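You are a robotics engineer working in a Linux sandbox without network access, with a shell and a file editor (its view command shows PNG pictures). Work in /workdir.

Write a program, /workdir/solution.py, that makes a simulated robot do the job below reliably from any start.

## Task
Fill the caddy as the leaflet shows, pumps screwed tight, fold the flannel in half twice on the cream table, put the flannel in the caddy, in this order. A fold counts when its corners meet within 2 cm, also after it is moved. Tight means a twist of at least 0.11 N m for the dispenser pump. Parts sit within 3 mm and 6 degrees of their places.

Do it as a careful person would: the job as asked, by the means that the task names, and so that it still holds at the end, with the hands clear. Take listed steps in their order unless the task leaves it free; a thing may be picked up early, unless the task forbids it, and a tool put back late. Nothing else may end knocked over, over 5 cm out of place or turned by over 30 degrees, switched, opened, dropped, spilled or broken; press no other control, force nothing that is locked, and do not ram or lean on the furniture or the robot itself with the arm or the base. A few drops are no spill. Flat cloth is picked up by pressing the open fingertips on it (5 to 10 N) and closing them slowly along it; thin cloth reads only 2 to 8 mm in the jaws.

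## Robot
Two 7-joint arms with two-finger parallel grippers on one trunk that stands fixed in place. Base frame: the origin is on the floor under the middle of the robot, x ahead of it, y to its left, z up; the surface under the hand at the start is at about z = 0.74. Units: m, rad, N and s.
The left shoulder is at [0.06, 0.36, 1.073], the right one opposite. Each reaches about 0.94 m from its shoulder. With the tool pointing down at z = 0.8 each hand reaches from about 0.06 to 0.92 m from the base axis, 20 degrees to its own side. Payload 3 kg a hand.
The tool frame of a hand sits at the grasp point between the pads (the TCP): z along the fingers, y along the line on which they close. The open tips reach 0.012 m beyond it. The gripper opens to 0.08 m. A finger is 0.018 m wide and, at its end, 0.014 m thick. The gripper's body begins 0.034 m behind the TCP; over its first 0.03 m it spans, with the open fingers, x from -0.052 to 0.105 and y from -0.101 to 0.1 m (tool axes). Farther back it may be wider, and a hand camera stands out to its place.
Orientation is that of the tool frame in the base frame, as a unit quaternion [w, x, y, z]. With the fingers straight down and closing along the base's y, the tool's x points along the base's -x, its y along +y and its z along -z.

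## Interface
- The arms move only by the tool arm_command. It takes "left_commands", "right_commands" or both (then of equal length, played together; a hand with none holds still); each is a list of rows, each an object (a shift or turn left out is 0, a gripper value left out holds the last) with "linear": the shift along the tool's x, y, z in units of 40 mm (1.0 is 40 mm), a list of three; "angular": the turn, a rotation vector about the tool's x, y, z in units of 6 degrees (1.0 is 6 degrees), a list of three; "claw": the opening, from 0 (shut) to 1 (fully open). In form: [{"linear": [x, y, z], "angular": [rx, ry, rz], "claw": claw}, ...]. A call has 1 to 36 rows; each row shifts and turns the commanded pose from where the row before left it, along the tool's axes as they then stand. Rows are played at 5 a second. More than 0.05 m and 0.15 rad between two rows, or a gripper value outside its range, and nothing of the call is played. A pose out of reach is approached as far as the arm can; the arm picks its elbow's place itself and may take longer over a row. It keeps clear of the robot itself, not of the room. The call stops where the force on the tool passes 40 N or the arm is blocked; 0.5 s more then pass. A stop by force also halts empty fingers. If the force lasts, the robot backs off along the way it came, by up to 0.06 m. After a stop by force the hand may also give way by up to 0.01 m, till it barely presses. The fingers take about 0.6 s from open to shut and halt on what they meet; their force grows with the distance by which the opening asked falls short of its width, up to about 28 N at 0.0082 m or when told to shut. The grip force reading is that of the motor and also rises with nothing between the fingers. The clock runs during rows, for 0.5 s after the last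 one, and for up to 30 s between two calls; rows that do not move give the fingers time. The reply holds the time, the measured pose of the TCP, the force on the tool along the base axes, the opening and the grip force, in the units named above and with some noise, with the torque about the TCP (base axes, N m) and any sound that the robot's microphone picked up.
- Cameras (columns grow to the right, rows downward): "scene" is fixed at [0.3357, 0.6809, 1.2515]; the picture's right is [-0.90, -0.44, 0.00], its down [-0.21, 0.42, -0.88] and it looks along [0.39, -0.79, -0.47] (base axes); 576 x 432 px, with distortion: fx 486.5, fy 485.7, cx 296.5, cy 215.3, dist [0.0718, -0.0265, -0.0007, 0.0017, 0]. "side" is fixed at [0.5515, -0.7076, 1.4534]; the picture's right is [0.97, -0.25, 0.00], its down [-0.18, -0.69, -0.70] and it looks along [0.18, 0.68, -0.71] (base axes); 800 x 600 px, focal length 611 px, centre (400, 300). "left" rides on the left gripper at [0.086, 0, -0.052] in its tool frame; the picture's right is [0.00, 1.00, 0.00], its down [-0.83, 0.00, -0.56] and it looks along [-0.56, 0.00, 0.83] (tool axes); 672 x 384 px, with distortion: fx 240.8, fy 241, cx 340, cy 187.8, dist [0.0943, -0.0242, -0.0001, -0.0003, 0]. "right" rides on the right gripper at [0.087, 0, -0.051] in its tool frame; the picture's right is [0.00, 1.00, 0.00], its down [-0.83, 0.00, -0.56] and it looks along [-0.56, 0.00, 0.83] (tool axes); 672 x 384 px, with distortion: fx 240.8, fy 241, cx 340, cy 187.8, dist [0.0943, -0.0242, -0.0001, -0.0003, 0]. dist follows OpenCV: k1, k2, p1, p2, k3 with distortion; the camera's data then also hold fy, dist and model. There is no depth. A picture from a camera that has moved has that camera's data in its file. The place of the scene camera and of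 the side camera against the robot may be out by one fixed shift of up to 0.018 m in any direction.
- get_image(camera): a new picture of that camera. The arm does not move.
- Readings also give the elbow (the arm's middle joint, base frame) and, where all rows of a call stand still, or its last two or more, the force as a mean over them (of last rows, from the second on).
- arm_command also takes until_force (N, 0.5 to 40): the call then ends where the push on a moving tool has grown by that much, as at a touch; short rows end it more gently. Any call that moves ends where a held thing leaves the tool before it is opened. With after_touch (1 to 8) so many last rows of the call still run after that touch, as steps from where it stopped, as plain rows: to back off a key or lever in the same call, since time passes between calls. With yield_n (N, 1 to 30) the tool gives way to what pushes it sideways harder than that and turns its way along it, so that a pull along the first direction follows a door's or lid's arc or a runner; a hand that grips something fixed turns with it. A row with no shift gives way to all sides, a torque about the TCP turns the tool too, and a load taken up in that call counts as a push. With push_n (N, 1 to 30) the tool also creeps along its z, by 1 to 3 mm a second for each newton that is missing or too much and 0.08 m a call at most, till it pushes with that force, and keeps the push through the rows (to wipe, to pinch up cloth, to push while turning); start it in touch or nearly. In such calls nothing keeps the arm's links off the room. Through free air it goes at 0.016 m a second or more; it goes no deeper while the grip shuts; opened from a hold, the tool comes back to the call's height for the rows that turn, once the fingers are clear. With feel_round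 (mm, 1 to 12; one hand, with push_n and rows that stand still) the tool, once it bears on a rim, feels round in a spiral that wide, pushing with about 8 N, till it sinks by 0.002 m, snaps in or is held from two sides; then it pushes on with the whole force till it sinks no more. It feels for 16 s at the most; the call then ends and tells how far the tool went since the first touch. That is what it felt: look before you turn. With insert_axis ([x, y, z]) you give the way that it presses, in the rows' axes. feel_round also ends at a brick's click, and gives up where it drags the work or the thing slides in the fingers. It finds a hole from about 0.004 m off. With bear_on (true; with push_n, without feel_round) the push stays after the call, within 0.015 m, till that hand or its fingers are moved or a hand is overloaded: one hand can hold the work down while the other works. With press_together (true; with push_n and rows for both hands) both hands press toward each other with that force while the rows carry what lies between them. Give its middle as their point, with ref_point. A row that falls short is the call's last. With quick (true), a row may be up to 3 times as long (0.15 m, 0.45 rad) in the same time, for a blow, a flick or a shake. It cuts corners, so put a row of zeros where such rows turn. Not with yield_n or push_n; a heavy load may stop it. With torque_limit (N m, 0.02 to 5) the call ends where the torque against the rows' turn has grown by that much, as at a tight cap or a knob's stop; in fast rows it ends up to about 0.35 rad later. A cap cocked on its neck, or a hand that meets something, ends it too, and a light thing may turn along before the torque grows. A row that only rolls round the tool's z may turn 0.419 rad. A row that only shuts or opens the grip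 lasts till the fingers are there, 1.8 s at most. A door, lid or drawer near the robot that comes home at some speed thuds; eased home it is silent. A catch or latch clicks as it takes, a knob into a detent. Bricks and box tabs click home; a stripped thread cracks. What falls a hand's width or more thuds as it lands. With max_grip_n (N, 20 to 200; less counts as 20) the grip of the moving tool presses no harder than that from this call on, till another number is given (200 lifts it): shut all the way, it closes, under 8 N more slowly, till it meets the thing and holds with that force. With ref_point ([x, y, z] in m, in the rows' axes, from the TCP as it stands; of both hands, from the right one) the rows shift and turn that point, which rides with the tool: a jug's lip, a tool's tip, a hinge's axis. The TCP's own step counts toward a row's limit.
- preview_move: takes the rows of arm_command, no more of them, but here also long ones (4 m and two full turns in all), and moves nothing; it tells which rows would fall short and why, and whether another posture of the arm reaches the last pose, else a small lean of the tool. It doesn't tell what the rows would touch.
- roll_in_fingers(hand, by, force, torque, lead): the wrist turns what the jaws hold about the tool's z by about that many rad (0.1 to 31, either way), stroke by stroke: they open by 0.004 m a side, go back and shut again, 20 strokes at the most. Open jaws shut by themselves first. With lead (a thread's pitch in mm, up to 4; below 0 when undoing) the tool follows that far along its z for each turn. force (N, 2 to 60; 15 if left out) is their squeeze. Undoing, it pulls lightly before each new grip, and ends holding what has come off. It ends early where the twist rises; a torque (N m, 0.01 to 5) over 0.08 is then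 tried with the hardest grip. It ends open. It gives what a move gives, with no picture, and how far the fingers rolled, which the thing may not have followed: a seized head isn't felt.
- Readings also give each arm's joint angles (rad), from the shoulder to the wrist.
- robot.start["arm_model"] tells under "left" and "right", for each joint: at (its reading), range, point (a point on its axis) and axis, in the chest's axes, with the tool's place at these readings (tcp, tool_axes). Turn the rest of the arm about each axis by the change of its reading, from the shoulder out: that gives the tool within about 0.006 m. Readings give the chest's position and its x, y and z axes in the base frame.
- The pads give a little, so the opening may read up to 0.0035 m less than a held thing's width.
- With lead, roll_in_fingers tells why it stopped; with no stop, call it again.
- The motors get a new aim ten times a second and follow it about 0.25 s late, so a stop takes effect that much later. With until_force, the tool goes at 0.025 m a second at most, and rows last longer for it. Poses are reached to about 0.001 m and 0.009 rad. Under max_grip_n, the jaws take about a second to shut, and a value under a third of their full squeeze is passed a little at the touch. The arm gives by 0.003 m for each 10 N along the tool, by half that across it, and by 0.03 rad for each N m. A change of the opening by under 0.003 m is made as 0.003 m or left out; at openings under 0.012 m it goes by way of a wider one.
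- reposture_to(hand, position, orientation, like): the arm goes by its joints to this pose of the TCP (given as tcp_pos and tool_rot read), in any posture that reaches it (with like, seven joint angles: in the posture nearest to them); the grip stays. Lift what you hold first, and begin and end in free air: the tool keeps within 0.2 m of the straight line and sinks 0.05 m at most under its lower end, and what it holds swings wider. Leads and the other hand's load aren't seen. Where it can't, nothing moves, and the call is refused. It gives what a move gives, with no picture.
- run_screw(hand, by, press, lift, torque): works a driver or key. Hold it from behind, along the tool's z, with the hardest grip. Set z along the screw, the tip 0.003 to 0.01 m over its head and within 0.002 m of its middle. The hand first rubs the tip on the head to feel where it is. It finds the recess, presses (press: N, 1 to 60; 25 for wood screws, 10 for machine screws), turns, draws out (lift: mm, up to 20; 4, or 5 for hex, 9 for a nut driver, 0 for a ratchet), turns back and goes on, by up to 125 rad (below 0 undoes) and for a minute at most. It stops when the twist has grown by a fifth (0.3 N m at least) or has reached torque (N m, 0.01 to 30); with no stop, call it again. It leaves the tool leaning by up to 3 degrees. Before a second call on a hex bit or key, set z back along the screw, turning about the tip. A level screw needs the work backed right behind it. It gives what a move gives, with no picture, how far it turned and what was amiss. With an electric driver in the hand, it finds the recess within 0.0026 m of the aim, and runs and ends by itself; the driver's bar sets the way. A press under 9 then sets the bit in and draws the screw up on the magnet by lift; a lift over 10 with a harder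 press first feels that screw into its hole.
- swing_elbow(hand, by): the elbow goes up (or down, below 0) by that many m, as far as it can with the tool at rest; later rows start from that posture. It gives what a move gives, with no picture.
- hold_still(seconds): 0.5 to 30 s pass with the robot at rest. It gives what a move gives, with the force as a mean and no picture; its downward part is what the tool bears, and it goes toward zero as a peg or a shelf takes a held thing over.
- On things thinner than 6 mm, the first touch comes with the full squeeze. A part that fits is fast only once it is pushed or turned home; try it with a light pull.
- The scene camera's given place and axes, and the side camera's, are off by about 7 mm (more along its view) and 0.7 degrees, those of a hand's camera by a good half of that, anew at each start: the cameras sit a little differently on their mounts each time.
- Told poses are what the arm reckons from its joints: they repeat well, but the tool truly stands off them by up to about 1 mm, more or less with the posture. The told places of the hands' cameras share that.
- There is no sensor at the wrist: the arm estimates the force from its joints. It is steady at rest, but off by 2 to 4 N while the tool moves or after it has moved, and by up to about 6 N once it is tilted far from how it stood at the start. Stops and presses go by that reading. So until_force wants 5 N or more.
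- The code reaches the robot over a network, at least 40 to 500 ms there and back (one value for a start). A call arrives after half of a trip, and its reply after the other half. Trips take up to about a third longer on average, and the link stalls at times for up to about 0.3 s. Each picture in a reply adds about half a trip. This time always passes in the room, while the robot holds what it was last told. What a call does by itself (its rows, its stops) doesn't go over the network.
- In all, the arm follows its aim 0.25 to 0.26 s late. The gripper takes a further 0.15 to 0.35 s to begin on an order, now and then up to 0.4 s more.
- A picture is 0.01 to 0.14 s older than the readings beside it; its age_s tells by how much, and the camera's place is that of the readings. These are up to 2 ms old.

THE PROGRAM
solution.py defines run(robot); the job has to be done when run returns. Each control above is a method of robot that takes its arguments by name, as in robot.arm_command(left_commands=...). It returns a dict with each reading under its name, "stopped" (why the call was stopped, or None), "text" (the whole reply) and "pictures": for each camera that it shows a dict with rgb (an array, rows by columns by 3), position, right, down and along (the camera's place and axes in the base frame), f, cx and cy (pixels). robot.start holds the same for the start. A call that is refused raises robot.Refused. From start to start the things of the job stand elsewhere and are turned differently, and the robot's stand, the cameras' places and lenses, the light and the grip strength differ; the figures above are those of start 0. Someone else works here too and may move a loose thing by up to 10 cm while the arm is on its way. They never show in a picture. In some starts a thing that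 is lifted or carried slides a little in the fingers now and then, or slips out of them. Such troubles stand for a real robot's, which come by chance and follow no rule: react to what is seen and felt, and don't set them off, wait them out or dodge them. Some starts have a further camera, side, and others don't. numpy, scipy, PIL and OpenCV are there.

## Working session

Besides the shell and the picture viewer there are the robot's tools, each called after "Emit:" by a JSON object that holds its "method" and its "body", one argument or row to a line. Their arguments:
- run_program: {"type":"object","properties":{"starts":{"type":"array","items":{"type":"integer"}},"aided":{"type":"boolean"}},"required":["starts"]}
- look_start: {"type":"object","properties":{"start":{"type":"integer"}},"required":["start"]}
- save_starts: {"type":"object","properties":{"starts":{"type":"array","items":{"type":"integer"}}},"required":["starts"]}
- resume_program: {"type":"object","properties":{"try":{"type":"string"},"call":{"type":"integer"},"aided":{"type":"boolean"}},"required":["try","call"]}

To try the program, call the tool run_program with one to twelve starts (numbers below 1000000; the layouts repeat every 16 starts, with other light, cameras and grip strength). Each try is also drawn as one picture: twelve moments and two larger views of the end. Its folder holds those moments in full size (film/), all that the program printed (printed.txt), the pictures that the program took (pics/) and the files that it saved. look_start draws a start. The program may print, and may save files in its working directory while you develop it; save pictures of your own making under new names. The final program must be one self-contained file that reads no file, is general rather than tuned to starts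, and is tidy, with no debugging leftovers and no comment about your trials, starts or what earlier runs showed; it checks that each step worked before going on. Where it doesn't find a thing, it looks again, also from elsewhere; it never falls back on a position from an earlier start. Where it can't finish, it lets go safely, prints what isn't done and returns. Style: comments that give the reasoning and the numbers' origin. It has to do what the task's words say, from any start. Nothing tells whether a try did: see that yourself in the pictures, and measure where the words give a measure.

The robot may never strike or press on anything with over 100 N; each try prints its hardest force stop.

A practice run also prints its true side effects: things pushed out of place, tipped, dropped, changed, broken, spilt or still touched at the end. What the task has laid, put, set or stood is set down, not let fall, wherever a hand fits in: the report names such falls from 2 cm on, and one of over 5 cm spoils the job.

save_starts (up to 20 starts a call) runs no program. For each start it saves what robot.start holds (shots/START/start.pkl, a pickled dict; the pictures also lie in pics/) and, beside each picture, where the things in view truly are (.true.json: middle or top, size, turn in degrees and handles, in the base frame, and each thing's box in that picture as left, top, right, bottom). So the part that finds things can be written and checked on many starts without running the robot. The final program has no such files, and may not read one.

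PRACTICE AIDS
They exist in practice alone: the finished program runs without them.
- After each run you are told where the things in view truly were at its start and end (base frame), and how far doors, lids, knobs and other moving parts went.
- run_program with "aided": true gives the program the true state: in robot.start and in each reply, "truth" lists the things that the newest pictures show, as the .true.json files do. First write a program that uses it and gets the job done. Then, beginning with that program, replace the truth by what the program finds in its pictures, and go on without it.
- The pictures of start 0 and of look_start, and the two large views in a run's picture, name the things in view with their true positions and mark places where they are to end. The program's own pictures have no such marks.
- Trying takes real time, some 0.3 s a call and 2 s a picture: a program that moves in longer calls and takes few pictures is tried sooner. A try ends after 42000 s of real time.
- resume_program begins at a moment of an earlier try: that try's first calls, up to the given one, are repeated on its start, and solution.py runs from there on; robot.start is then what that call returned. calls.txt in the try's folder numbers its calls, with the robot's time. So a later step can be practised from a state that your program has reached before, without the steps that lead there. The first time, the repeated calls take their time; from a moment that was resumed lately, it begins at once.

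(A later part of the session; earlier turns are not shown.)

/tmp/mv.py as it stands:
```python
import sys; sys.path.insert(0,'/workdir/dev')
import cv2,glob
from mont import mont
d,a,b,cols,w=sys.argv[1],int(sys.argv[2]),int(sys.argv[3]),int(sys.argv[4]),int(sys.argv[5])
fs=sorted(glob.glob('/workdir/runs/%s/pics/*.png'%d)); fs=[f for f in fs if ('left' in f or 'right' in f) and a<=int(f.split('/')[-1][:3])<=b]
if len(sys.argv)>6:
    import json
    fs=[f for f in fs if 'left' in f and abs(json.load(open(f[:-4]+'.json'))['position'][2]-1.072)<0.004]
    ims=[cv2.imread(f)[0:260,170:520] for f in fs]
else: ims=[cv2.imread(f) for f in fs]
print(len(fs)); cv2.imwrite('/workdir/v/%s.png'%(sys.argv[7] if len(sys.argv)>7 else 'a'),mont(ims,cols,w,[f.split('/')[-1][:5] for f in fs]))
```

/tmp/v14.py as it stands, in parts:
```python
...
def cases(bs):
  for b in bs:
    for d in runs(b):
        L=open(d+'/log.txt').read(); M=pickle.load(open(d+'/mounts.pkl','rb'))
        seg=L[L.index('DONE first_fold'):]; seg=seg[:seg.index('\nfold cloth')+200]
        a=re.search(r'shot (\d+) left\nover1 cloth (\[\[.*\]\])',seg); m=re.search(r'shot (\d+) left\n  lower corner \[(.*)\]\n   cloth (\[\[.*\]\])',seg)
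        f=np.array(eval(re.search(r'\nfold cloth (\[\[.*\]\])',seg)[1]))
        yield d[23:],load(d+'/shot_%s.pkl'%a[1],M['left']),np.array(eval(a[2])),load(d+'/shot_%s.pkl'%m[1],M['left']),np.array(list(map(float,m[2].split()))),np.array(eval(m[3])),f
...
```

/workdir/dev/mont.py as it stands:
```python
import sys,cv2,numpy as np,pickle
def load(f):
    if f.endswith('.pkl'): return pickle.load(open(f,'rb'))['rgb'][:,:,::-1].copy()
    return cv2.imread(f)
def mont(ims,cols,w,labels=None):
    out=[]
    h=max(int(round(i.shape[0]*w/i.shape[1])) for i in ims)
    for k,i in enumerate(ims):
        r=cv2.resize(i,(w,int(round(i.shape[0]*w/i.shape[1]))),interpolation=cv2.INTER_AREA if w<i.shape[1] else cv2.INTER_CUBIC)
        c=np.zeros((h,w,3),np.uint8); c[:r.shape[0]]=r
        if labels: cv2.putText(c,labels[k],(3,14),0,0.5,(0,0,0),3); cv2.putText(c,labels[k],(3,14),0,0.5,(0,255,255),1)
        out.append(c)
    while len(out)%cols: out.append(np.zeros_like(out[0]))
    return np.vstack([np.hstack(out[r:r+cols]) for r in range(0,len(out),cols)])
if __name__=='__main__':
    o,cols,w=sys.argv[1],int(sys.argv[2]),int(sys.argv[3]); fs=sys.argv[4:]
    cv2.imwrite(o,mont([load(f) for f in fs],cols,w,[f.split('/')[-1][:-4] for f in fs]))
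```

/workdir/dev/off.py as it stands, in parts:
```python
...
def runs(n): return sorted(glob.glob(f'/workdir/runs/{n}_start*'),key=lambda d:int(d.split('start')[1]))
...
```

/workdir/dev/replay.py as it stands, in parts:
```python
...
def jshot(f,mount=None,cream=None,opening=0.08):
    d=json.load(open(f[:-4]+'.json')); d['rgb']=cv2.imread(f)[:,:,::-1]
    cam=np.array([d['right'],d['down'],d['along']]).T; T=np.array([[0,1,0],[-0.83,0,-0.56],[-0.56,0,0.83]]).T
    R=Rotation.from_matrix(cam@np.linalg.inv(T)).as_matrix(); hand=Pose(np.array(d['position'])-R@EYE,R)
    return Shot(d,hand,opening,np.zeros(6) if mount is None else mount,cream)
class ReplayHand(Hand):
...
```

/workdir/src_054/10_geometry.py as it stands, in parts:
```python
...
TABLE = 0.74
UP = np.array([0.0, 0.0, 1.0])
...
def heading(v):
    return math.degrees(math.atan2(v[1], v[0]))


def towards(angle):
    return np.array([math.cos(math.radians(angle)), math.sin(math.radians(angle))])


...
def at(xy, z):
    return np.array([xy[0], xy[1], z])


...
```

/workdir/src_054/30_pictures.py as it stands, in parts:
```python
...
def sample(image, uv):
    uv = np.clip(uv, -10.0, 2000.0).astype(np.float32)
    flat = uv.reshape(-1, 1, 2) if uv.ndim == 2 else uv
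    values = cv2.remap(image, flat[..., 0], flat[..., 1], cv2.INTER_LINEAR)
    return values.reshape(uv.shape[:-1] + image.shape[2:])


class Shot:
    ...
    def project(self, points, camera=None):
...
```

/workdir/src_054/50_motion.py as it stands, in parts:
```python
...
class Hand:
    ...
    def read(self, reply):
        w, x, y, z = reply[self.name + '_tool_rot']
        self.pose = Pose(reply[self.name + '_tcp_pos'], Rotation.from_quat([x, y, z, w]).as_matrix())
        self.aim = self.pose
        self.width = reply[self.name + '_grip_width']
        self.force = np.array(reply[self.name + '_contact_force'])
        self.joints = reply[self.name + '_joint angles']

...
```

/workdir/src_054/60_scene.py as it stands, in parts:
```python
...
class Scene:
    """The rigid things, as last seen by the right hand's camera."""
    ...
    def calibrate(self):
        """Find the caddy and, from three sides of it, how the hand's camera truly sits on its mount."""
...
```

```bash
cd /workdir; for k in 1031 1032 1033; do echo == $k; cat runs/054_start$k/printed.txt | cut -c1-200; done; python3 /tmp/mv.py 054_start1031 0 9999 6 260 over a; python3 /tmp/mv.py 054_start1032 0 9999 6 260 over b; python3 /tmp/mv.py 054_start1033 0 9999 6 260 over c
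```

```text
== 1031
Trying again: the flannel is not between the fingers
Folding anew: the flannel's corners lie 21 mm apart.
Trying again: the flannel does not come to lie neatly
Trying again: the lower hem does not lie flat
Trying again: the flannel is not between the fingers
Trying again: no corner of the flannel is within reach
Trying again: an arm fell short of its aim
Stopped: an arm fell short of its aim. Not done: fold the flannel twice; slide the caddy back; lay the flannel in the caddy; see it lie neatly there
== 1032
Folding anew: the flannel's corners lie 18 mm apart.
Trying again: an arm fell short of its aim
Trying again: the flannel is not between the fingers
Folding anew: the flannel's corners lie 20 mm apart.
Folding anew: the flannel's corners lie 58 mm apart.
Trying again: the flannel is not between the fingers
Trying again: the flannel is not between the fingers
== 1033
Trying again: the soap slipped out of the fingers
Folding anew: the flannel's corners lie 51 mm apart.
Trying again: the flannel does not come to lie neatly
Folding anew: the flannel's corners lie 23 mm apart.
Folding anew: the flannel's corners lie 19 mm apart.
Folding anew: the flannel's corners lie 19 mm apart.
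Trying again: the flannel does not come to lie neatly
Not done: the flannel's corners lie 44 mm apart.
29
26
28
```

View /workdir/v/a.png

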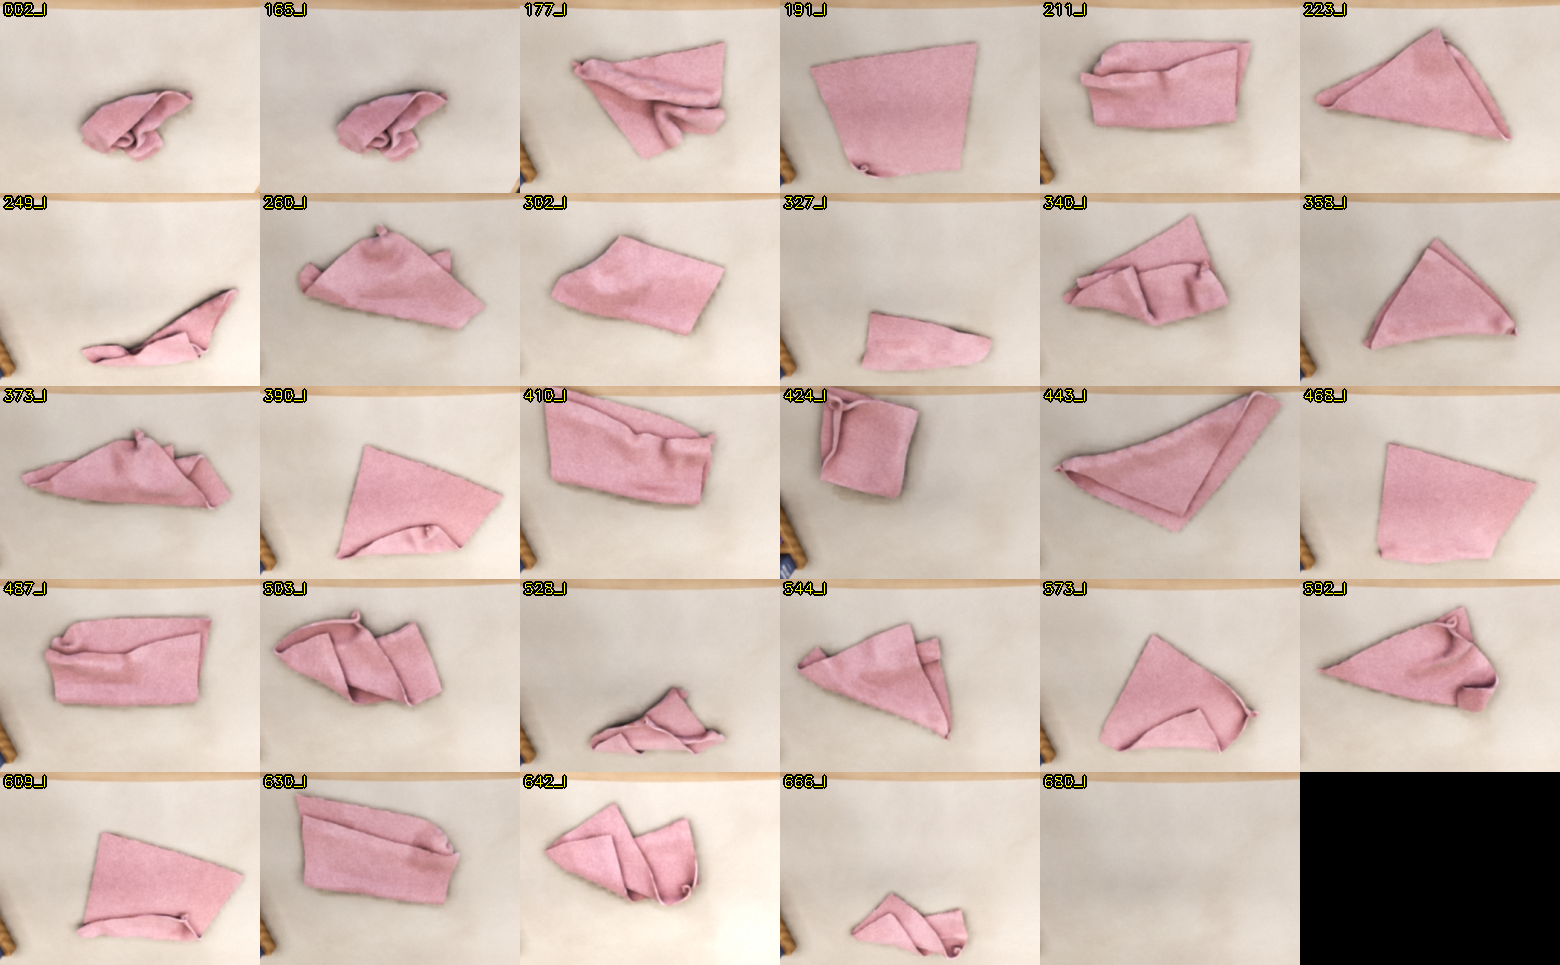

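View /workdir/v/b.png

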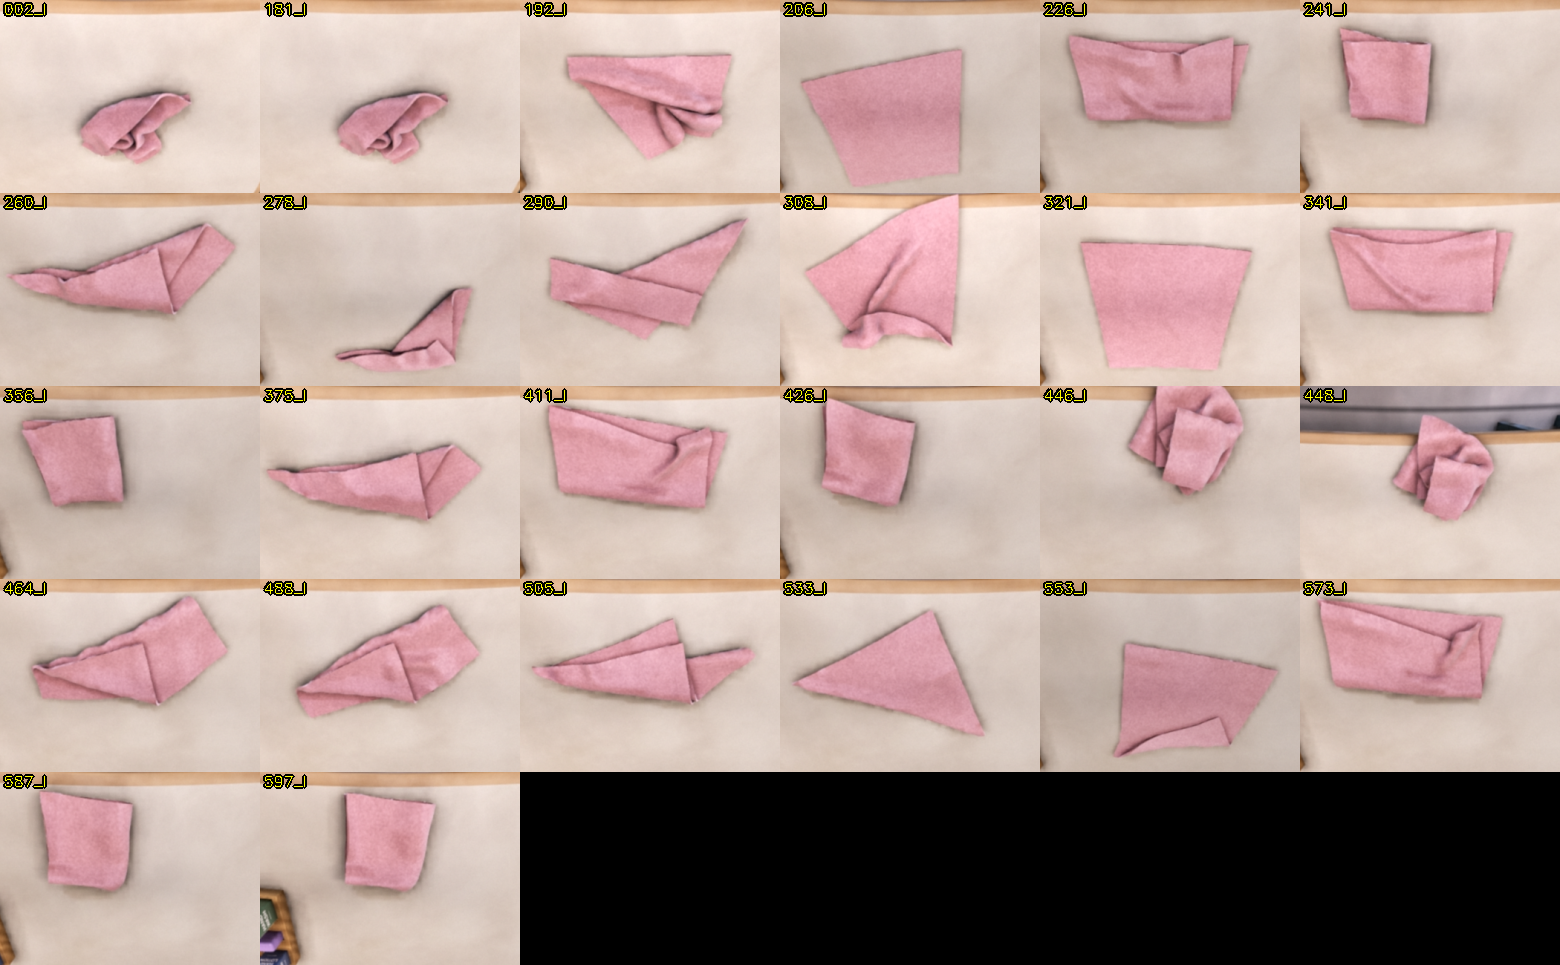

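View /workdir/v/c.png

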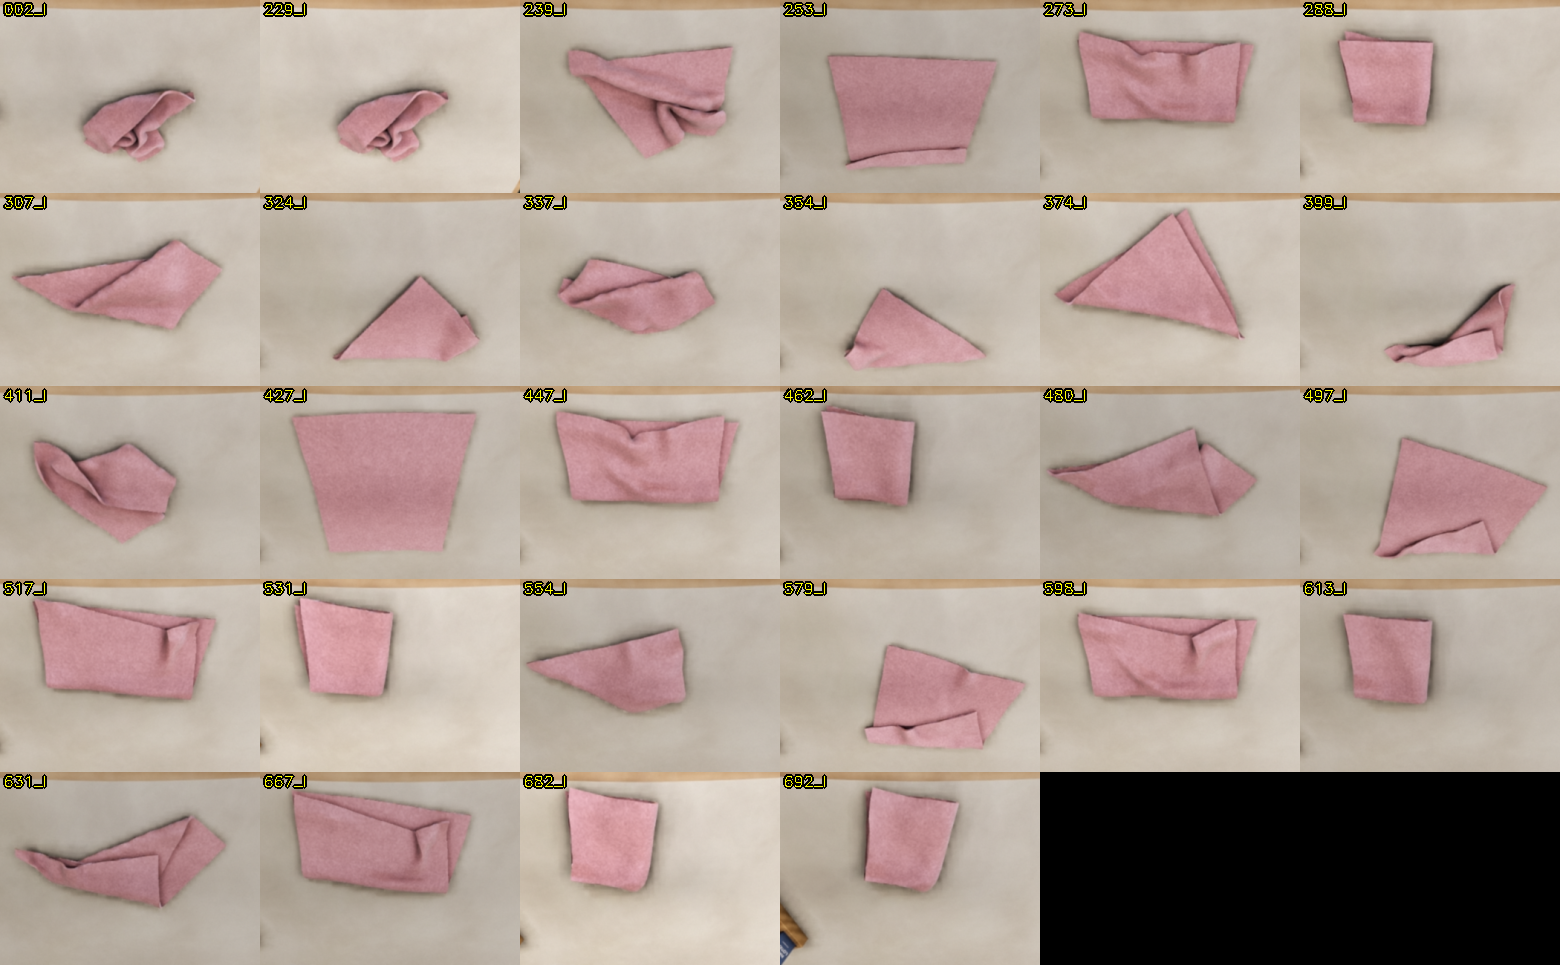

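```bash
cd /workdir; cat > /tmp/lv.py <<'E'
import sys; sys.path.insert(0,'/workdir/dev')
import cv2,glob,json
from mont import mont
ims=[];names=[]
for d,n in (('054_start1033',2),('054_start580',4),('054_start1032',2)):
    lv=[f for f in sorted(glob.glob('/workdir/runs/%s/pics/*_right.png'%d)) if abs(json.load(open(f[:-4]+'.json'))['along'][2])<0.15]
    for f in lv[:n]:
        ims.append(cv2.resize(cv2.imread(f)[130:250,240:440],None,fx=4,fy=4,interpolation=cv2.INTER_CUBIC)); names.append(d[-4:]+' '+f.split('/')[-1][:3])
cv2.imwrite('/workdir/v/a.png',mont(ims,2,700,names))
E
python3 /tmp/lv.py; head -c 600 runs/054_start1031/calls.txt; echo; sed -n 163,192p runs/054_start1031/calls.txt | cut -c1-170; cat runs/054_start580/printed.txt; cat dev/replay.py
```

```text
1 1.8 s arm_command
2 2.0 s get_image
3 4.5 s arm_command
4 6.8 s arm_command
5 7.0 s get_image
6 10.0 s arm_command
7 10.2 s get_image
8 13.2 s arm_command
9 13.4 s get_image
10 16.4 s arm_command
11 16.6 s get_image
12 19.6 s arm_command
13 19.8 s get_image
14 22.8 s arm_command
15 23.0 s get_image
16 30.2 s arm_command
17 30.4 s get_image
18 33.5 s arm_command
19 33.7 s get_image
20 41.9 s arm_command
21 42.0 s get_image
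22 45.1 s arm_command
23 45.2 s get_image
24 52.2 s arm_command
25 55.8 s arm_command
26 56.0 s get_image
27 58.4 s arm_command
28 58.6 s get_image
29 61.0 s arm_command
30
163 505.5 s get_image
164 506.9 s arm_command
165 508.2 s arm_command
166 511.9 s arm_command
167 513.0 s arm_command
168 514.1 s arm_command
169 518.6 s arm_command
170 523.4 s arm_command
171 523.5 s get_image
172 523.9 s get_image
173 525.7 s arm_command
174 525.9 s get_image
175 526.2 s get_image
176 527.6 s arm_command
177 529.5 s arm_command
178 533.4 s arm_command
179 533.6 s get_image
180 537.4 s arm_command
181 537.6 s get_image
182 539.0 s arm_command
183 540.9 s arm_command
184 548.6 s arm_command
185 549.6 s arm_command
186 556.4 s arm_command
187 563.0 s arm_command
188 564.5 s arm_command
189 569.4 s arm_command
190 569.6 s get_image
191 572.6 s arm_command
192 572.8 s get_image
from off import *
import json
def jshot(f,mount=None,cream=None,opening=0.08):
    d=json.load(open(f[:-4]+'.json')); d['rgb']=cv2.imread(f)[:,:,::-1]
    cam=np.array([d['right'],d['down'],d['along']]).T; T=np.array([[0,1,0],[-0.83,0,-0.56],[-0.56,0,0.83]]).T
    R=Rotation.from_matrix(cam@np.linalg.inv(T)).as_matrix(); hand=Pose(np.array(d['position'])-R@EYE,R)
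    return Shot(d,hand,opening,np.zeros(6) if mount is None else mount,cream)
class ReplayHand(Hand):
    def __init__(s,d,name='right'):
        s.files=sorted(glob.glob(d+'/pics/*_%s.png'%name))[1:]; s.mount=np.zeros(6); s.cream=None; s.name=name; s.shoulder=np.array([0.06,-0.36,1.073]); s.taken=[]
    def travel(s,p,opening=0): s.pose=p
    def look(s):
        f=s.files.pop(0); sh=jshot(f,s.mount,s.cream); s.cream=sh.cream if s.cream is None else s.cream
        print('   look',f[-13:],'off %.0f mm'%(1000*dist(sh.hand.p,s.pose.p))); s.taken.append(sh); return sh
def show(t): return '%s %s yaw %.0f tilt %.0f'%(t.body.name,t.middle.round(3).tolist(),t.pose.yaw,math.degrees(math.acos(np.clip(t.pose.R[2,2],-1,1)))) if t.pose is not None else t.body.name+' None'
```

View /workdir/v/a.png

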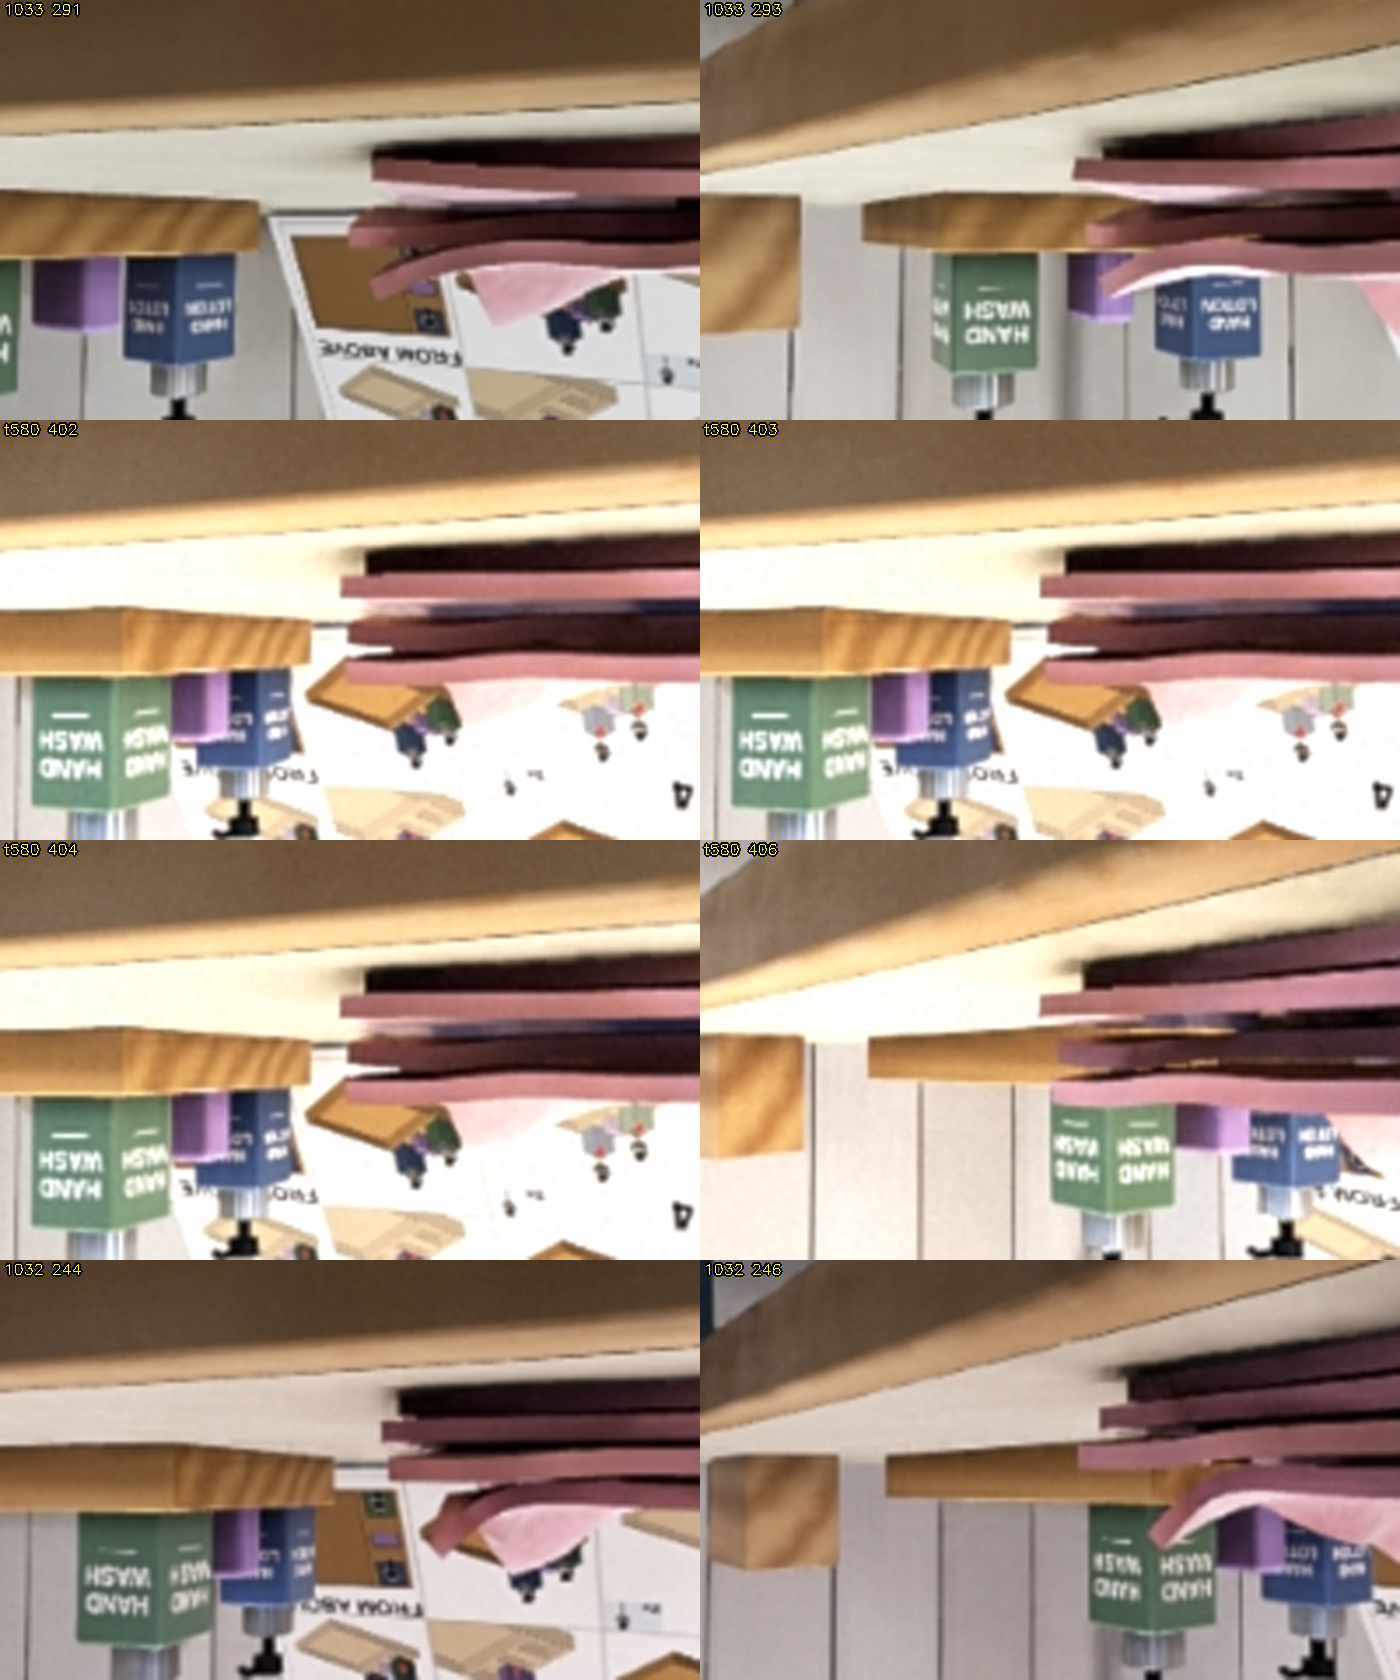

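```bash
cd /workdir; grep -l "layer_ends" dev/*.py /tmp/*.py; echo; for f in $(grep -l "layer_ends" dev/*.py /tmp/*.py | grep -v ed); do echo "== $f"; wc -l $f; done; cat dev/spy.py; cat dev/e27.py; cat dev/r3.py
```

```text
dev/lv2.py
/tmp/all.py
/tmp/p4.py

== dev/lv2.py
9 dev/lv2.py
== /tmp/all.py
2264 /tmp/all.py
== /tmp/p4.py
28 /tmp/p4.py
# ---- dev harness: logs calls, saves pictures, keeps truth
import pickle, time, traceback
_log=open('log.txt','w')
np.set_printoptions(precision=4,suppress=True,linewidth=200)
def log(*a,**k): print(*a,file=_log,flush=True,**k)
class Spy:
    def __init__(s,robot):
        s.r=robot; s.start=robot.start; s.Refused=robot.Refused; s.last=dict(robot.start); s.truth=robot.start.get('truth'); s.n=0; s.tag=None; s.k=0; s.calls=open('rows.txt','w')
    def __getattr__(s,name):
        f=getattr(s.r,name)
        def g(**kw):
            s.k+=1
            try: rep=f(**kw)
            except s.Refused as e: log('REFUSED',name,str(e)[:200]); raise
            s.last.update({k:v for k,v in rep.items() if k!='pictures'})
            if rep.get('truth'): s.truth=rep['truth']
            if name=='get_image':
                cam=kw['camera']; d=dict(rep['pictures'][cam]); d['readings']={k:v for k,v in s.last.items() if k not in('text','arm_model','pictures')}; d['cam']=cam
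                d['rgb']=np.asarray(d['rgb']).astype(np.uint8); s.n+=1
                tag=s.tag or '%03d'%s.n; s.tag=None
                pickle.dump(d,open(f'shot_{tag}.pkl','wb')); log(f'#{s.k} shot',tag,cam)
            elif name!='preview_move':
                l=s.last; ex=[x for x in rep['text'].split('\n') if x and not x.startswith(('left_','right_','chest','time','truth','stops so far')) and 'joints allow' not in x]
                hs=[h for h in('left','right') if h+'_commands' in kw or kw.get('hand')==h]
                print(f"#{s.k} t={l['time']:.1f} {name[:4]}",*[f"{h[0]}{len(kw.get(h+'_commands',[]))} p={l[h+'_tcp_pos']} F={l[h+'_contact_force']} w={l[h+'_grip_width']} g={l[h+'_gripper_force']} j={l[h+'_joint angles']}" for h in hs],' '.join(ex)[:300],file=s.calls,flush=True)
                if ex: log(f"#{s.k} t={l['time']:.1f}",' '.join(ex)[:170])
            return rep
        return g
    def things(s):
        t=s.truth or []
        return t['things'] if isinstance(t,dict) and 'things' in t else t
    def thing(s,name): return [t for t in s.things() if t['name']==name and 'centre' in t]
    def cloth(s,tag=''):
        t=s.thing('flannel')
        if t:
            if tag: log(tag,'cloth',t[0]['own_corners'],'open',t[0]['lies_open'],'top',t[0]['top_z'],f"#{s.k} t={s.last['time']}")
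            return np.array(t[0]['own_corners'])
def start_number():
    import os
    try: return int(os.getcwd().split('start')[-1].split('_')[0])
    except ValueError: return 0
# ---- cloth only: fold once, check, lay in the (empty) tray
def _run(robot):
    A=Arms(robot); sc=Scene(A.right); F=Folding(A,sc); W=Stowing(F); globals()['FOLDINGS']=1
    if 'vary' in globals(): vary(start_number())
    F.keep_clear(F.overview()); sc.calibrate(); sc.calibrate_by_caddy(A.left); sc.heaps=[]
    o=retried(F.fold,F.put_down,2); W.slide_to_brink(o); way=W.laying(sc.caddy.pose.points([TRAY_X,0,0.0])[:2],sc.caddy.pose.yaw+90,20)
    F.fold=lambda:o; sc.relocate=lambda t:0; W.slide_to_brink=lambda o:0; W.way_into_tray=lambda:(20,way)
    W.stow(); W.check_in_tray()
# ---- instrumented full run
NAMES={'caddy':'caddy','soap':'soap bar','hand wash':'hand wash bottle','hand lotion':'hand lotion bottle','pump holder':'pump holder','pump':'dispenser pump'}
def err(thing,pose=None):
    pose=pose or thing.pose; b=thing.body
    if pose is None: return b.name+' None'
    c=pose.points([0,-0.007,-0.0095] if b is PUMP else [0,0,b.corners[:,2].max()/2]); ts=S.thing(NAMES[b.name])
    if not ts: return b.name+' at %s y%.0f'%(c.round(3),pose.yaw)
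    t=min(ts,key=lambda t:dist(t['centre'],c)); e=(c-np.array(t['centre']))*1000
    return '%s e=%.1f,%.1f,%.1f y%.1f tilt %s/%.1f'%(b.name,*e,wrap(pose.yaw-t['yaw'],b.symmetry),t.get('tilt'),math.degrees(math.acos(min(1,pose.R[2,2]))))
def now(): return '#%d t=%.0f'%(S.k,S.last['time'])
def spy_on(cls,name,after,before=None):
    f=getattr(cls,name)
    def g(self,*a,**k):
        if before: before(self,*a,**k)
        try: r=f(self,*a,**k)
        except Trouble as e:
            if not getattr(e,'told',0): log('  !',name,e,now()); e.told=1
            raise
        after(self,r,*a,**k); return r
    g.__name__=name; setattr(cls,name,g)
def gaps(c): return np.round(sorted(np.linalg.norm((c[i]-c[j])[:2])*1000 for i in range(4) for j in range(i))).astype(int).tolist()
SUMMARY=[]
def cloth_note(tag,o=None):
    c=S.cloth(tag)
    log(tag,now(),'gaps',c is not None and gaps(c),o and ('sides',o.sides,'area %.4f'%o.area,'folds',folds_in(o),o.middle)); return c
def instrument():
    f0=align
    def al(body,pose,shots,others=(),frame=None,ways=ON_TABLE,**k):
        p,q=f0(body,pose,shots,others,frame,ways,**k); al.all.append(round(q,2))
        if 'mount' in k: log('  mount q%.2f'%q,k['mount'])
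        return p,q
    al.all=[]; globals()['align']=al
    spy_on(Scene,'best_fit',lambda s,r,t,st,sh,*a: log('  fit',r,sorted(al.all)[-3:],t.pose is not None and ('a%.2f '%agreement(t.body,t.pose,sh,s.known(t))+err(t))),lambda *a:al.all.clear())
    spy_on(Scene,'survey',lambda s,r: log('survey',*[err(t) for t in s.things],now(),sep='\n  '))
    spy_on(Scene,'calibrate_by_caddy',lambda s,r,h: pickle.dump({'right':s.hand.mount,'left':h.mount},open('mounts.pkl','wb')))
    spy_on(Filling,'refit_in_hand',lambda s,r,sh,any_way: log('  jaws',al.all,s.was,'->',err(s.carried.thing)),lambda s,sh,any_way:(al.all.clear(),setattr(s,'was',err(s.carried.thing))))
    spy_on(Filling,'move_to',lambda s,r,t,*a: log('moved',t.body.name,now()),lambda s,t,r,*a: log('move',t.body.name,'cost %.0f w %.3f op %.3f pick'%(r.cost,r.width,r.opening),(t.pose@r.held.inverse()).p,round(s.hand.twist(t.pose@r.held.inverse())),round(tilt_of(t.pose@r.held.inverse())),'put',round(s.hand.twist(r.goal@r.held.inverse())),round(tilt_of(r.goal@r.held.inverse())),now()))
    spy_on(Filling,'slide',lambda s,r,g,P: log('slid',r,'grip',g.p,round(g.yaw),round(tilt_of(g)),'miss',(s.scene.caddy.pose.xy-P[-1].xy).round(3),round(s.scene.caddy.pose.yaw-P[-1].yaw),'to',P[-1].xy,round(P[-1].yaw),now()))
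    spy_on(Filling,'descend',lambda s,r,p,f: log('  descend',r,'dz %.1f'%(1000*(s.hand.pose.p[2]-p.p[2])),'w',s.hand.width,s.hand.force,now()))
    spy_on(Filling,'screw',lambda s,r,*a,**k: log('screw',r,s.hand.pose.p,now()))
    for n in('put_in','fit_pump','make_room','put_back','recover'): spy_on(Filling,n,lambda s,r,*a,n=n: log('DONE',n,*[x.body.name for x in a],now()))
    spy_on(Filling,'seen_down',lambda s,r,p,b: log('pump end',r,err(p),err(b),'spout %.0f'%wrap(p.pose.yaw-s.scene.caddy.pose.yaw),[t for t in S.thing('dispenser pump') if dist(t['centre'],p.middle)<0.04]))
    spy_on(Filling,'drag',lambda s,r,t: log('dragged',r,t.body.name,now()))
    spy_on(Filling,'straddle',lambda s,r,p,b: log('straddled',now()))
    spy_on(Folding,'overview',lambda s,r: cloth_note('over%d'%s.folds,r))
    for n in('drag_out','lay_anew','open_out','spread','first_fold','second_fold','put_down'): spy_on(Folding,n,lambda s,r,*a,n=n: log('DONE',n,now()))
    spy_on(Folding,'corner_gap',lambda s,r,o: SUMMARY.append((gaps(S.cloth('fold'))[-1],round(r*1000))),lambda s,o: log('CORNER n%d'%S.n,o.points[o.farthest(wrap(o.yaw,90)-135)].round(4).tolist(),round(wrap(o.yaw,90),1)))
    spy_on(Folding,'pinch',lambda s,r,sp,l: log('  pinched',l,[h.width for h in sp],now()))
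    for n in('slide_to_brink','clamp','back_off','stow'): spy_on(Stowing,n,lambda s,r,*a,n=n: log('DONE',n,*[x for x in a if type(x) is int],s.right.width,now()))
    def ne(o,i,f=near_edge): r=f(o,i); log('  near edge',r); S.cloth('  edge'); return r
    globals()['near_edge']=ne
    spy_on(Stowing,'check_in_tray',lambda s,r: SUMMARY.append((lambda c:c is not None and gaps(c)[-1])(cloth_note('end'))))
    def lc(*a,f=lower_corner): r=f(*a); log('  lower corner',r); S.cloth('  '); return r
    globals()['lower_corner']=lc
    def uc(*a,f=upper_corner): r=f(*a); log('  lower corner',r); S.cloth('  '); return r
    globals()['upper_corner']=uc
_run=run
def run(robot):
    global S
    S=Spy(robot); t0=time.time(); instrument(); k=start_number()
    try: _run(S)
    except Exception as e: log(traceback.format_exc()); print('EXC',str(e)[:80])
    print(SUMMARY,round(time.time()-t0),S.last['time'])
```

```bash
cd /workdir; cat dev/lv2.py; grep -l "CORNER" runs/*/log.txt | wc -l; grep -l "CORNER" runs/*/log.txt | cut -d/ -f2 | cut -c1-3 | uniq -c; grep -h -A8 "CORNER" $(grep -l "CORNER" runs/*/log.txt | tail -1) | cut -c1-220; cat dev/off.py; cat py
```

```text
from lv import *
for name,corner,t,shots,cream in cases(sys.argv[1:]):
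    if len(shots)<2: continue
    V=[layer_ends(s,corner,cream) for s in shots]
    c=np.array([np.linalg.solve(*map(np.array,zip(*pl))) for pl in zip(*V)])
    e=((c-c[0])-(t[:,:2]-t[0,:2]))*1000
    per=[[round(1000*(n@p[:2]-o)) for (n,o),p in zip(v,t)] for v in V]
    G=lambda c:1000*max(dist(a[:2],b[:2]) for a in c for b in c)
    print(name,'true %.0f est %.0f'%(G(t),G(c)),e[1:].round().astype(int).tolist(),per)
81
     12 040
      1 041
      1 042
      1 043
      5 044
      3 046
     12 047
     12 048
     12 049
     11 050
     11 051
CORNER n24 [0.592, -0.0033] -1.0
#80 shot 025 right
#82 shot 026 right
fold cloth [[0.599, 0.007, 0.765], [0.603, -0.011, 0.759], [0.593, -0.005, 0.746], [0.605, -0.003, 0.743]] open 0.28 top 0.789 #84 t=163.9
  near edge [0.5959 0.0467]
  edge cloth [[0.599, 0.007, 0.765], [0.603, -0.011, 0.759], [0.593, -0.005, 0.746], [0.605, -0.003, 0.743]] open 0.28 top 0.789 #85 t=165.3
DONE slide_to_brink 0.0798 #91 t=180
#93 shot 027 right
  near edge [0.5174 0.0446]
import sys,glob,pickle,os,time; sys.path.insert(0,'/workdir/dev')
for f in sorted(glob.glob('/workdir/src/[0-9]*.py')): exec(compile(open(f).read(),f,'exec'))
from mont import mont
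np.set_printoptions(precision=2,suppress=True,linewidth=200)
def load(f,mount=np.zeros(6)):
    d=pickle.load(open(f,'rb')); r=d['readings']; h=d['cam']; q=r[h+'_tool_rot']
    s=Shot(d,Pose(r[h+'_tcp_pos'],Rotation.from_quat(list(q[1:])+[q[0]]).as_matrix()),r[h+'_grip_width'],mount); s.raw=d; return s
def runs(n): return sorted(glob.glob(f'/workdir/runs/{n}_start*'),key=lambda d:int(d.split('start')[1]))
def bgr(s): return s.rgb[:,:,::-1].astype(np.uint8).copy()
COL={'wood':(0,128,255),'pink':(180,105,255),'purple':(160,0,128),'blue':(255,0,0),'green':(0,200,0),'black':(0,0,0),'cream':(255,255,255)}
def seg(s):
    im=np.full(s.size+(3,),128,np.uint8)
    for k,c in COL.items(): im[s.mask(k)]=c
    im[s.fingers]=bgr(s)[s.fingers]; return im
def save(ims,cols,w,labels=None): cv2.imwrite('/workdir/v/a.png',mont(ims,cols,w,labels))
MOUNTS=pickle.load(open('/workdir/dev/mounts.pkl','rb')) if os.path.exists('/workdir/dev/mounts.pkl') else {}
def cload(f):
    k=int(f.split('_start')[1].split('/')[0]); s=load(f)
    if k in MOUNTS: s.remount(MOUNTS[k][s.raw['cam']])
    return s
def draw(s,fits,scale=3,crop=None,pad=25,others=()):
    im=cv2.resize(bgr(s),None,fx=scale,fy=scale,interpolation=cv2.INTER_CUBIC); U=[]
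    for body,pose in fits:
        loc,n,ch=edge_points(s,body,pose,others); uv=s.project(pose.points(loc)); U.append(s.project(pose.points(body.corners)))
        for u in uv: cv2.circle(im,tuple(np.round(((u+0.5)*scale-0.5)*4).astype(int)),4,(0,0,255),-1,cv2.LINE_AA,2)
    if crop:
        U=np.vstack(U); c=(U.min(0)+U.max(0))/2; r=np.ptp(U,axis=0).max()/2+pad; r=min(r,190); c=np.clip(c,r,np.array(s.size[::-1])-r)
        im=im[int((c[1]-r)*scale):int((c[1]+r)*scale),int((c[0]-r)*scale):int((c[0]+r)*scale)]
    return im
#!/bin/bash
cd /workdir; PYTHONPATH=$PYTHONPATH:/workdir/dev exec python3 "$@"
```

```bash
cd /workdir; cat dev/lv.py; cat > /tmp/prof.py <<'E'
from lv import *
from replay import *
import io,contextlib
def profile(shot, corner, cream):
    cell, right = 0.0005, towards(heading(corner - shot.camera.xy) - 90)
    across, heights = np.meshgrid(np.arange(-0.04, 0.025, cell), np.arange(-0.005, 0.045, cell))
    plane = at(corner, TABLE) + across[..., None] * at(right, 0.0) + heights[..., None] * UP
    rgb = cv2.GaussianBlur(sample(shot.rgb, shot.project(plane)), (0, 0), 0.8)
    return dict(rgb=rgb,cream=cream,right=right,corner=corner,eye=shot.camera.xy)
out=[]
for name,corner,t,shots,cream in cases(['040','041','042','043','044','046','047','048','049','050','051']):
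    if len(shots)>=2: out.append((name,t,[profile(s,corner,cream) for s in shots[:2]]))
for d in sorted(glob.glob('runs/05[34]_start*')):
    lv={}
    for f in sorted(glob.glob(d+'/pics/*_right.png')):
        j=json.load(open(f[:-4]+'.json'))
        if abs(j['along'][2])<0.15: lv[tuple(np.round(j['position'],2))+(int(f.split('/')[-1][:3])//40*0,)]=f
    lv=sorted(lv.values())
    if not lv: continue
    H=ReplayHand(d); sc=Scene(H)
    with contextlib.redirect_stdout(io.StringIO()): sc.calibrate()
    for a,b in zip(lv[::2],lv[1::2]):
        S=[jshot(f,H.mount,H.cream) for f in (a,b)]
        corner=np.mean([s.told.xy+0.16*s.told.R[:2,2] for s in S],0)
        out.append((d[5:]+'_'+a.split('/')[-1][:3],None,[profile(s,corner,H.cream) for s in S]))
pickle.dump(out,open('/tmp/prof.pkl','wb')); print(len(out))
E
time timeout 550 ./py /tmp/prof.py
```

```text
from off import *
import re
CELL=0.0005
def rect(shot,corner,cream):
    sight=unit(corner-shot.camera.xy); out=np.array([sight[1],-sight[0]])
    ss,zs=np.arange(-0.04,0.025,CELL),np.arange(TABLE-0.004,TABLE+0.045,CELL)
    P=np.concatenate([np.broadcast_to(corner+ss[:,None]*out,(len(zs),len(ss),2)),np.broadcast_to(zs[:,None,None],(len(zs),len(ss),1))],-1)
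    return sample(shot.rgb,shot.project(P)),ss,zs,out
def cases(bs):
    for b in bs:
        for d in runs(b):
            L=open(d+'/log.txt').read()
            if not os.path.exists(d+'/mounts.pkl'): continue
            M=pickle.load(open(d+'/mounts.pkl','rb'))
            for tag,c,truth in re.findall(r'CORNER (\w+) (\[.*?\]).*\nfold cloth (\[\[.*\]\])',L):
                fs=sorted(glob.glob(f'{d}/shot_{tag}_*.pkl'))
                if not fs: continue
                first=[f for f in sorted(glob.glob(d+'/shot_0*.pkl')) if pickle.load(open(f,'rb'))['cam']=='right'][0]; cream=load(first).cream
                t=np.array(eval(truth)); t=t[np.argsort(t[:,2])]
                yield d[14:].replace('_start','.')+tag,np.array(eval(c)),t,[load(f,M['right']) for f in fs],cream
if __name__=='__main__':
    ims=[];lab=[]
    for name,corner,t,shots,cream in cases(sys.argv[1:]):
        for s in shots:
            im,ss,zs,out=rect(s,corner,cream)
            logs=np.log((cv2.GaussianBlur(im,(0,0),0.8)+4)/(cream*(im.mean(-1,keepdims=True)+4)/cream.mean()))
            red,blue=logs[...,0]-logs[...,1],logs[...,2]-logs[...,1]; hue=np.degrees(np.arctan2(blue,red))
            m=(red>0.12)&(hue>-35)&(hue<50)
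            v=cv2.resize(im[:,:,::-1].astype(np.uint8),None,fx=2,fy=2); mm=cv2.resize(m.astype(np.uint8),None,fx=2,fy=2)>0; v[mm&~grown(mm,-1)]=(0,255,255)
            for p in t:
                uv=s.project(p); ray=unit(p-s.camera.p); sight=at(unit(corner-s.camera.xy),0); q=s.camera.p+ray*((at(corner,0)-s.camera.p)@sight)/(ray@sight)
                cv2.circle(v,(int(((q[:2]-corner)@out-ss[0])/CELL*2),int((q[2]-zs[0])/CELL*2)),2,(255,255,0),-1)
            ims.append(v[::-1].copy()); lab.append(name)
    save(ims,5,330,lab)Traceback (most recent call last):
  File "/tmp/prof.py", line 11, in <module>
    for name,corner,t,shots,cream in cases(['040','041','042','043','044','046','047','048','049','050','051']):
                                     ^^^^^
NameError: name 'cases' is not defined. Did you mean: 'names'?

real	0m0.661s
user	0m0.764s
sys	0m0.075s
```

```bash
cd /workdir; mv /tmp/lv.py /tmp/lvpic.py; python3 - <<'E'
s=open('/tmp/prof.py').read()
s=s.replace("from lv import *\n","import re\n")
s=s.replace("out=[]\n","""def cases(bs):
    for b in bs:
        for d in runs(b):
            if not os.path.exists(d+'/mounts.pkl'): continue
            L=open(d+'/log.txt').read(); M=pickle.load(open(d+'/mounts.pkl','rb'))
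            found=re.findall(r'CORNER (n\\d+) (\\[.*?\\]).*\\n((?:#\\d+ shot \\d+ right\\n)+)fold cloth (\\[\\[.*\\]\\])',L)
            if not found: continue
            first=next(f for f in sorted(glob.glob(d+'/shot_0*.pkl')) if pickle.load(open(f,'rb'))['cam']=='right'); cream=load(first).cream
            for tag,c,sh,truth in found:
                S={}
                for n in re.findall(r'shot (\\d+)',sh):
                    s=load(f'{d}/shot_{n}.pkl',M['right']); S[tuple(np.round(s.told.xy,2))]=s
                t=np.array(eval(truth)); t=t[np.argsort(t[:,2])]
                yield d[14:].replace('_start','.')+tag,np.array(eval(c)),t,list(S.values()),cream
out=[]
""",1)
open('/tmp/prof.py','w').write(s)
E
time timeout 550 ./py /tmp/prof.py
```

```text
98
real	0m16.687s
user	0m16.179s
sys	0m0.483s
```

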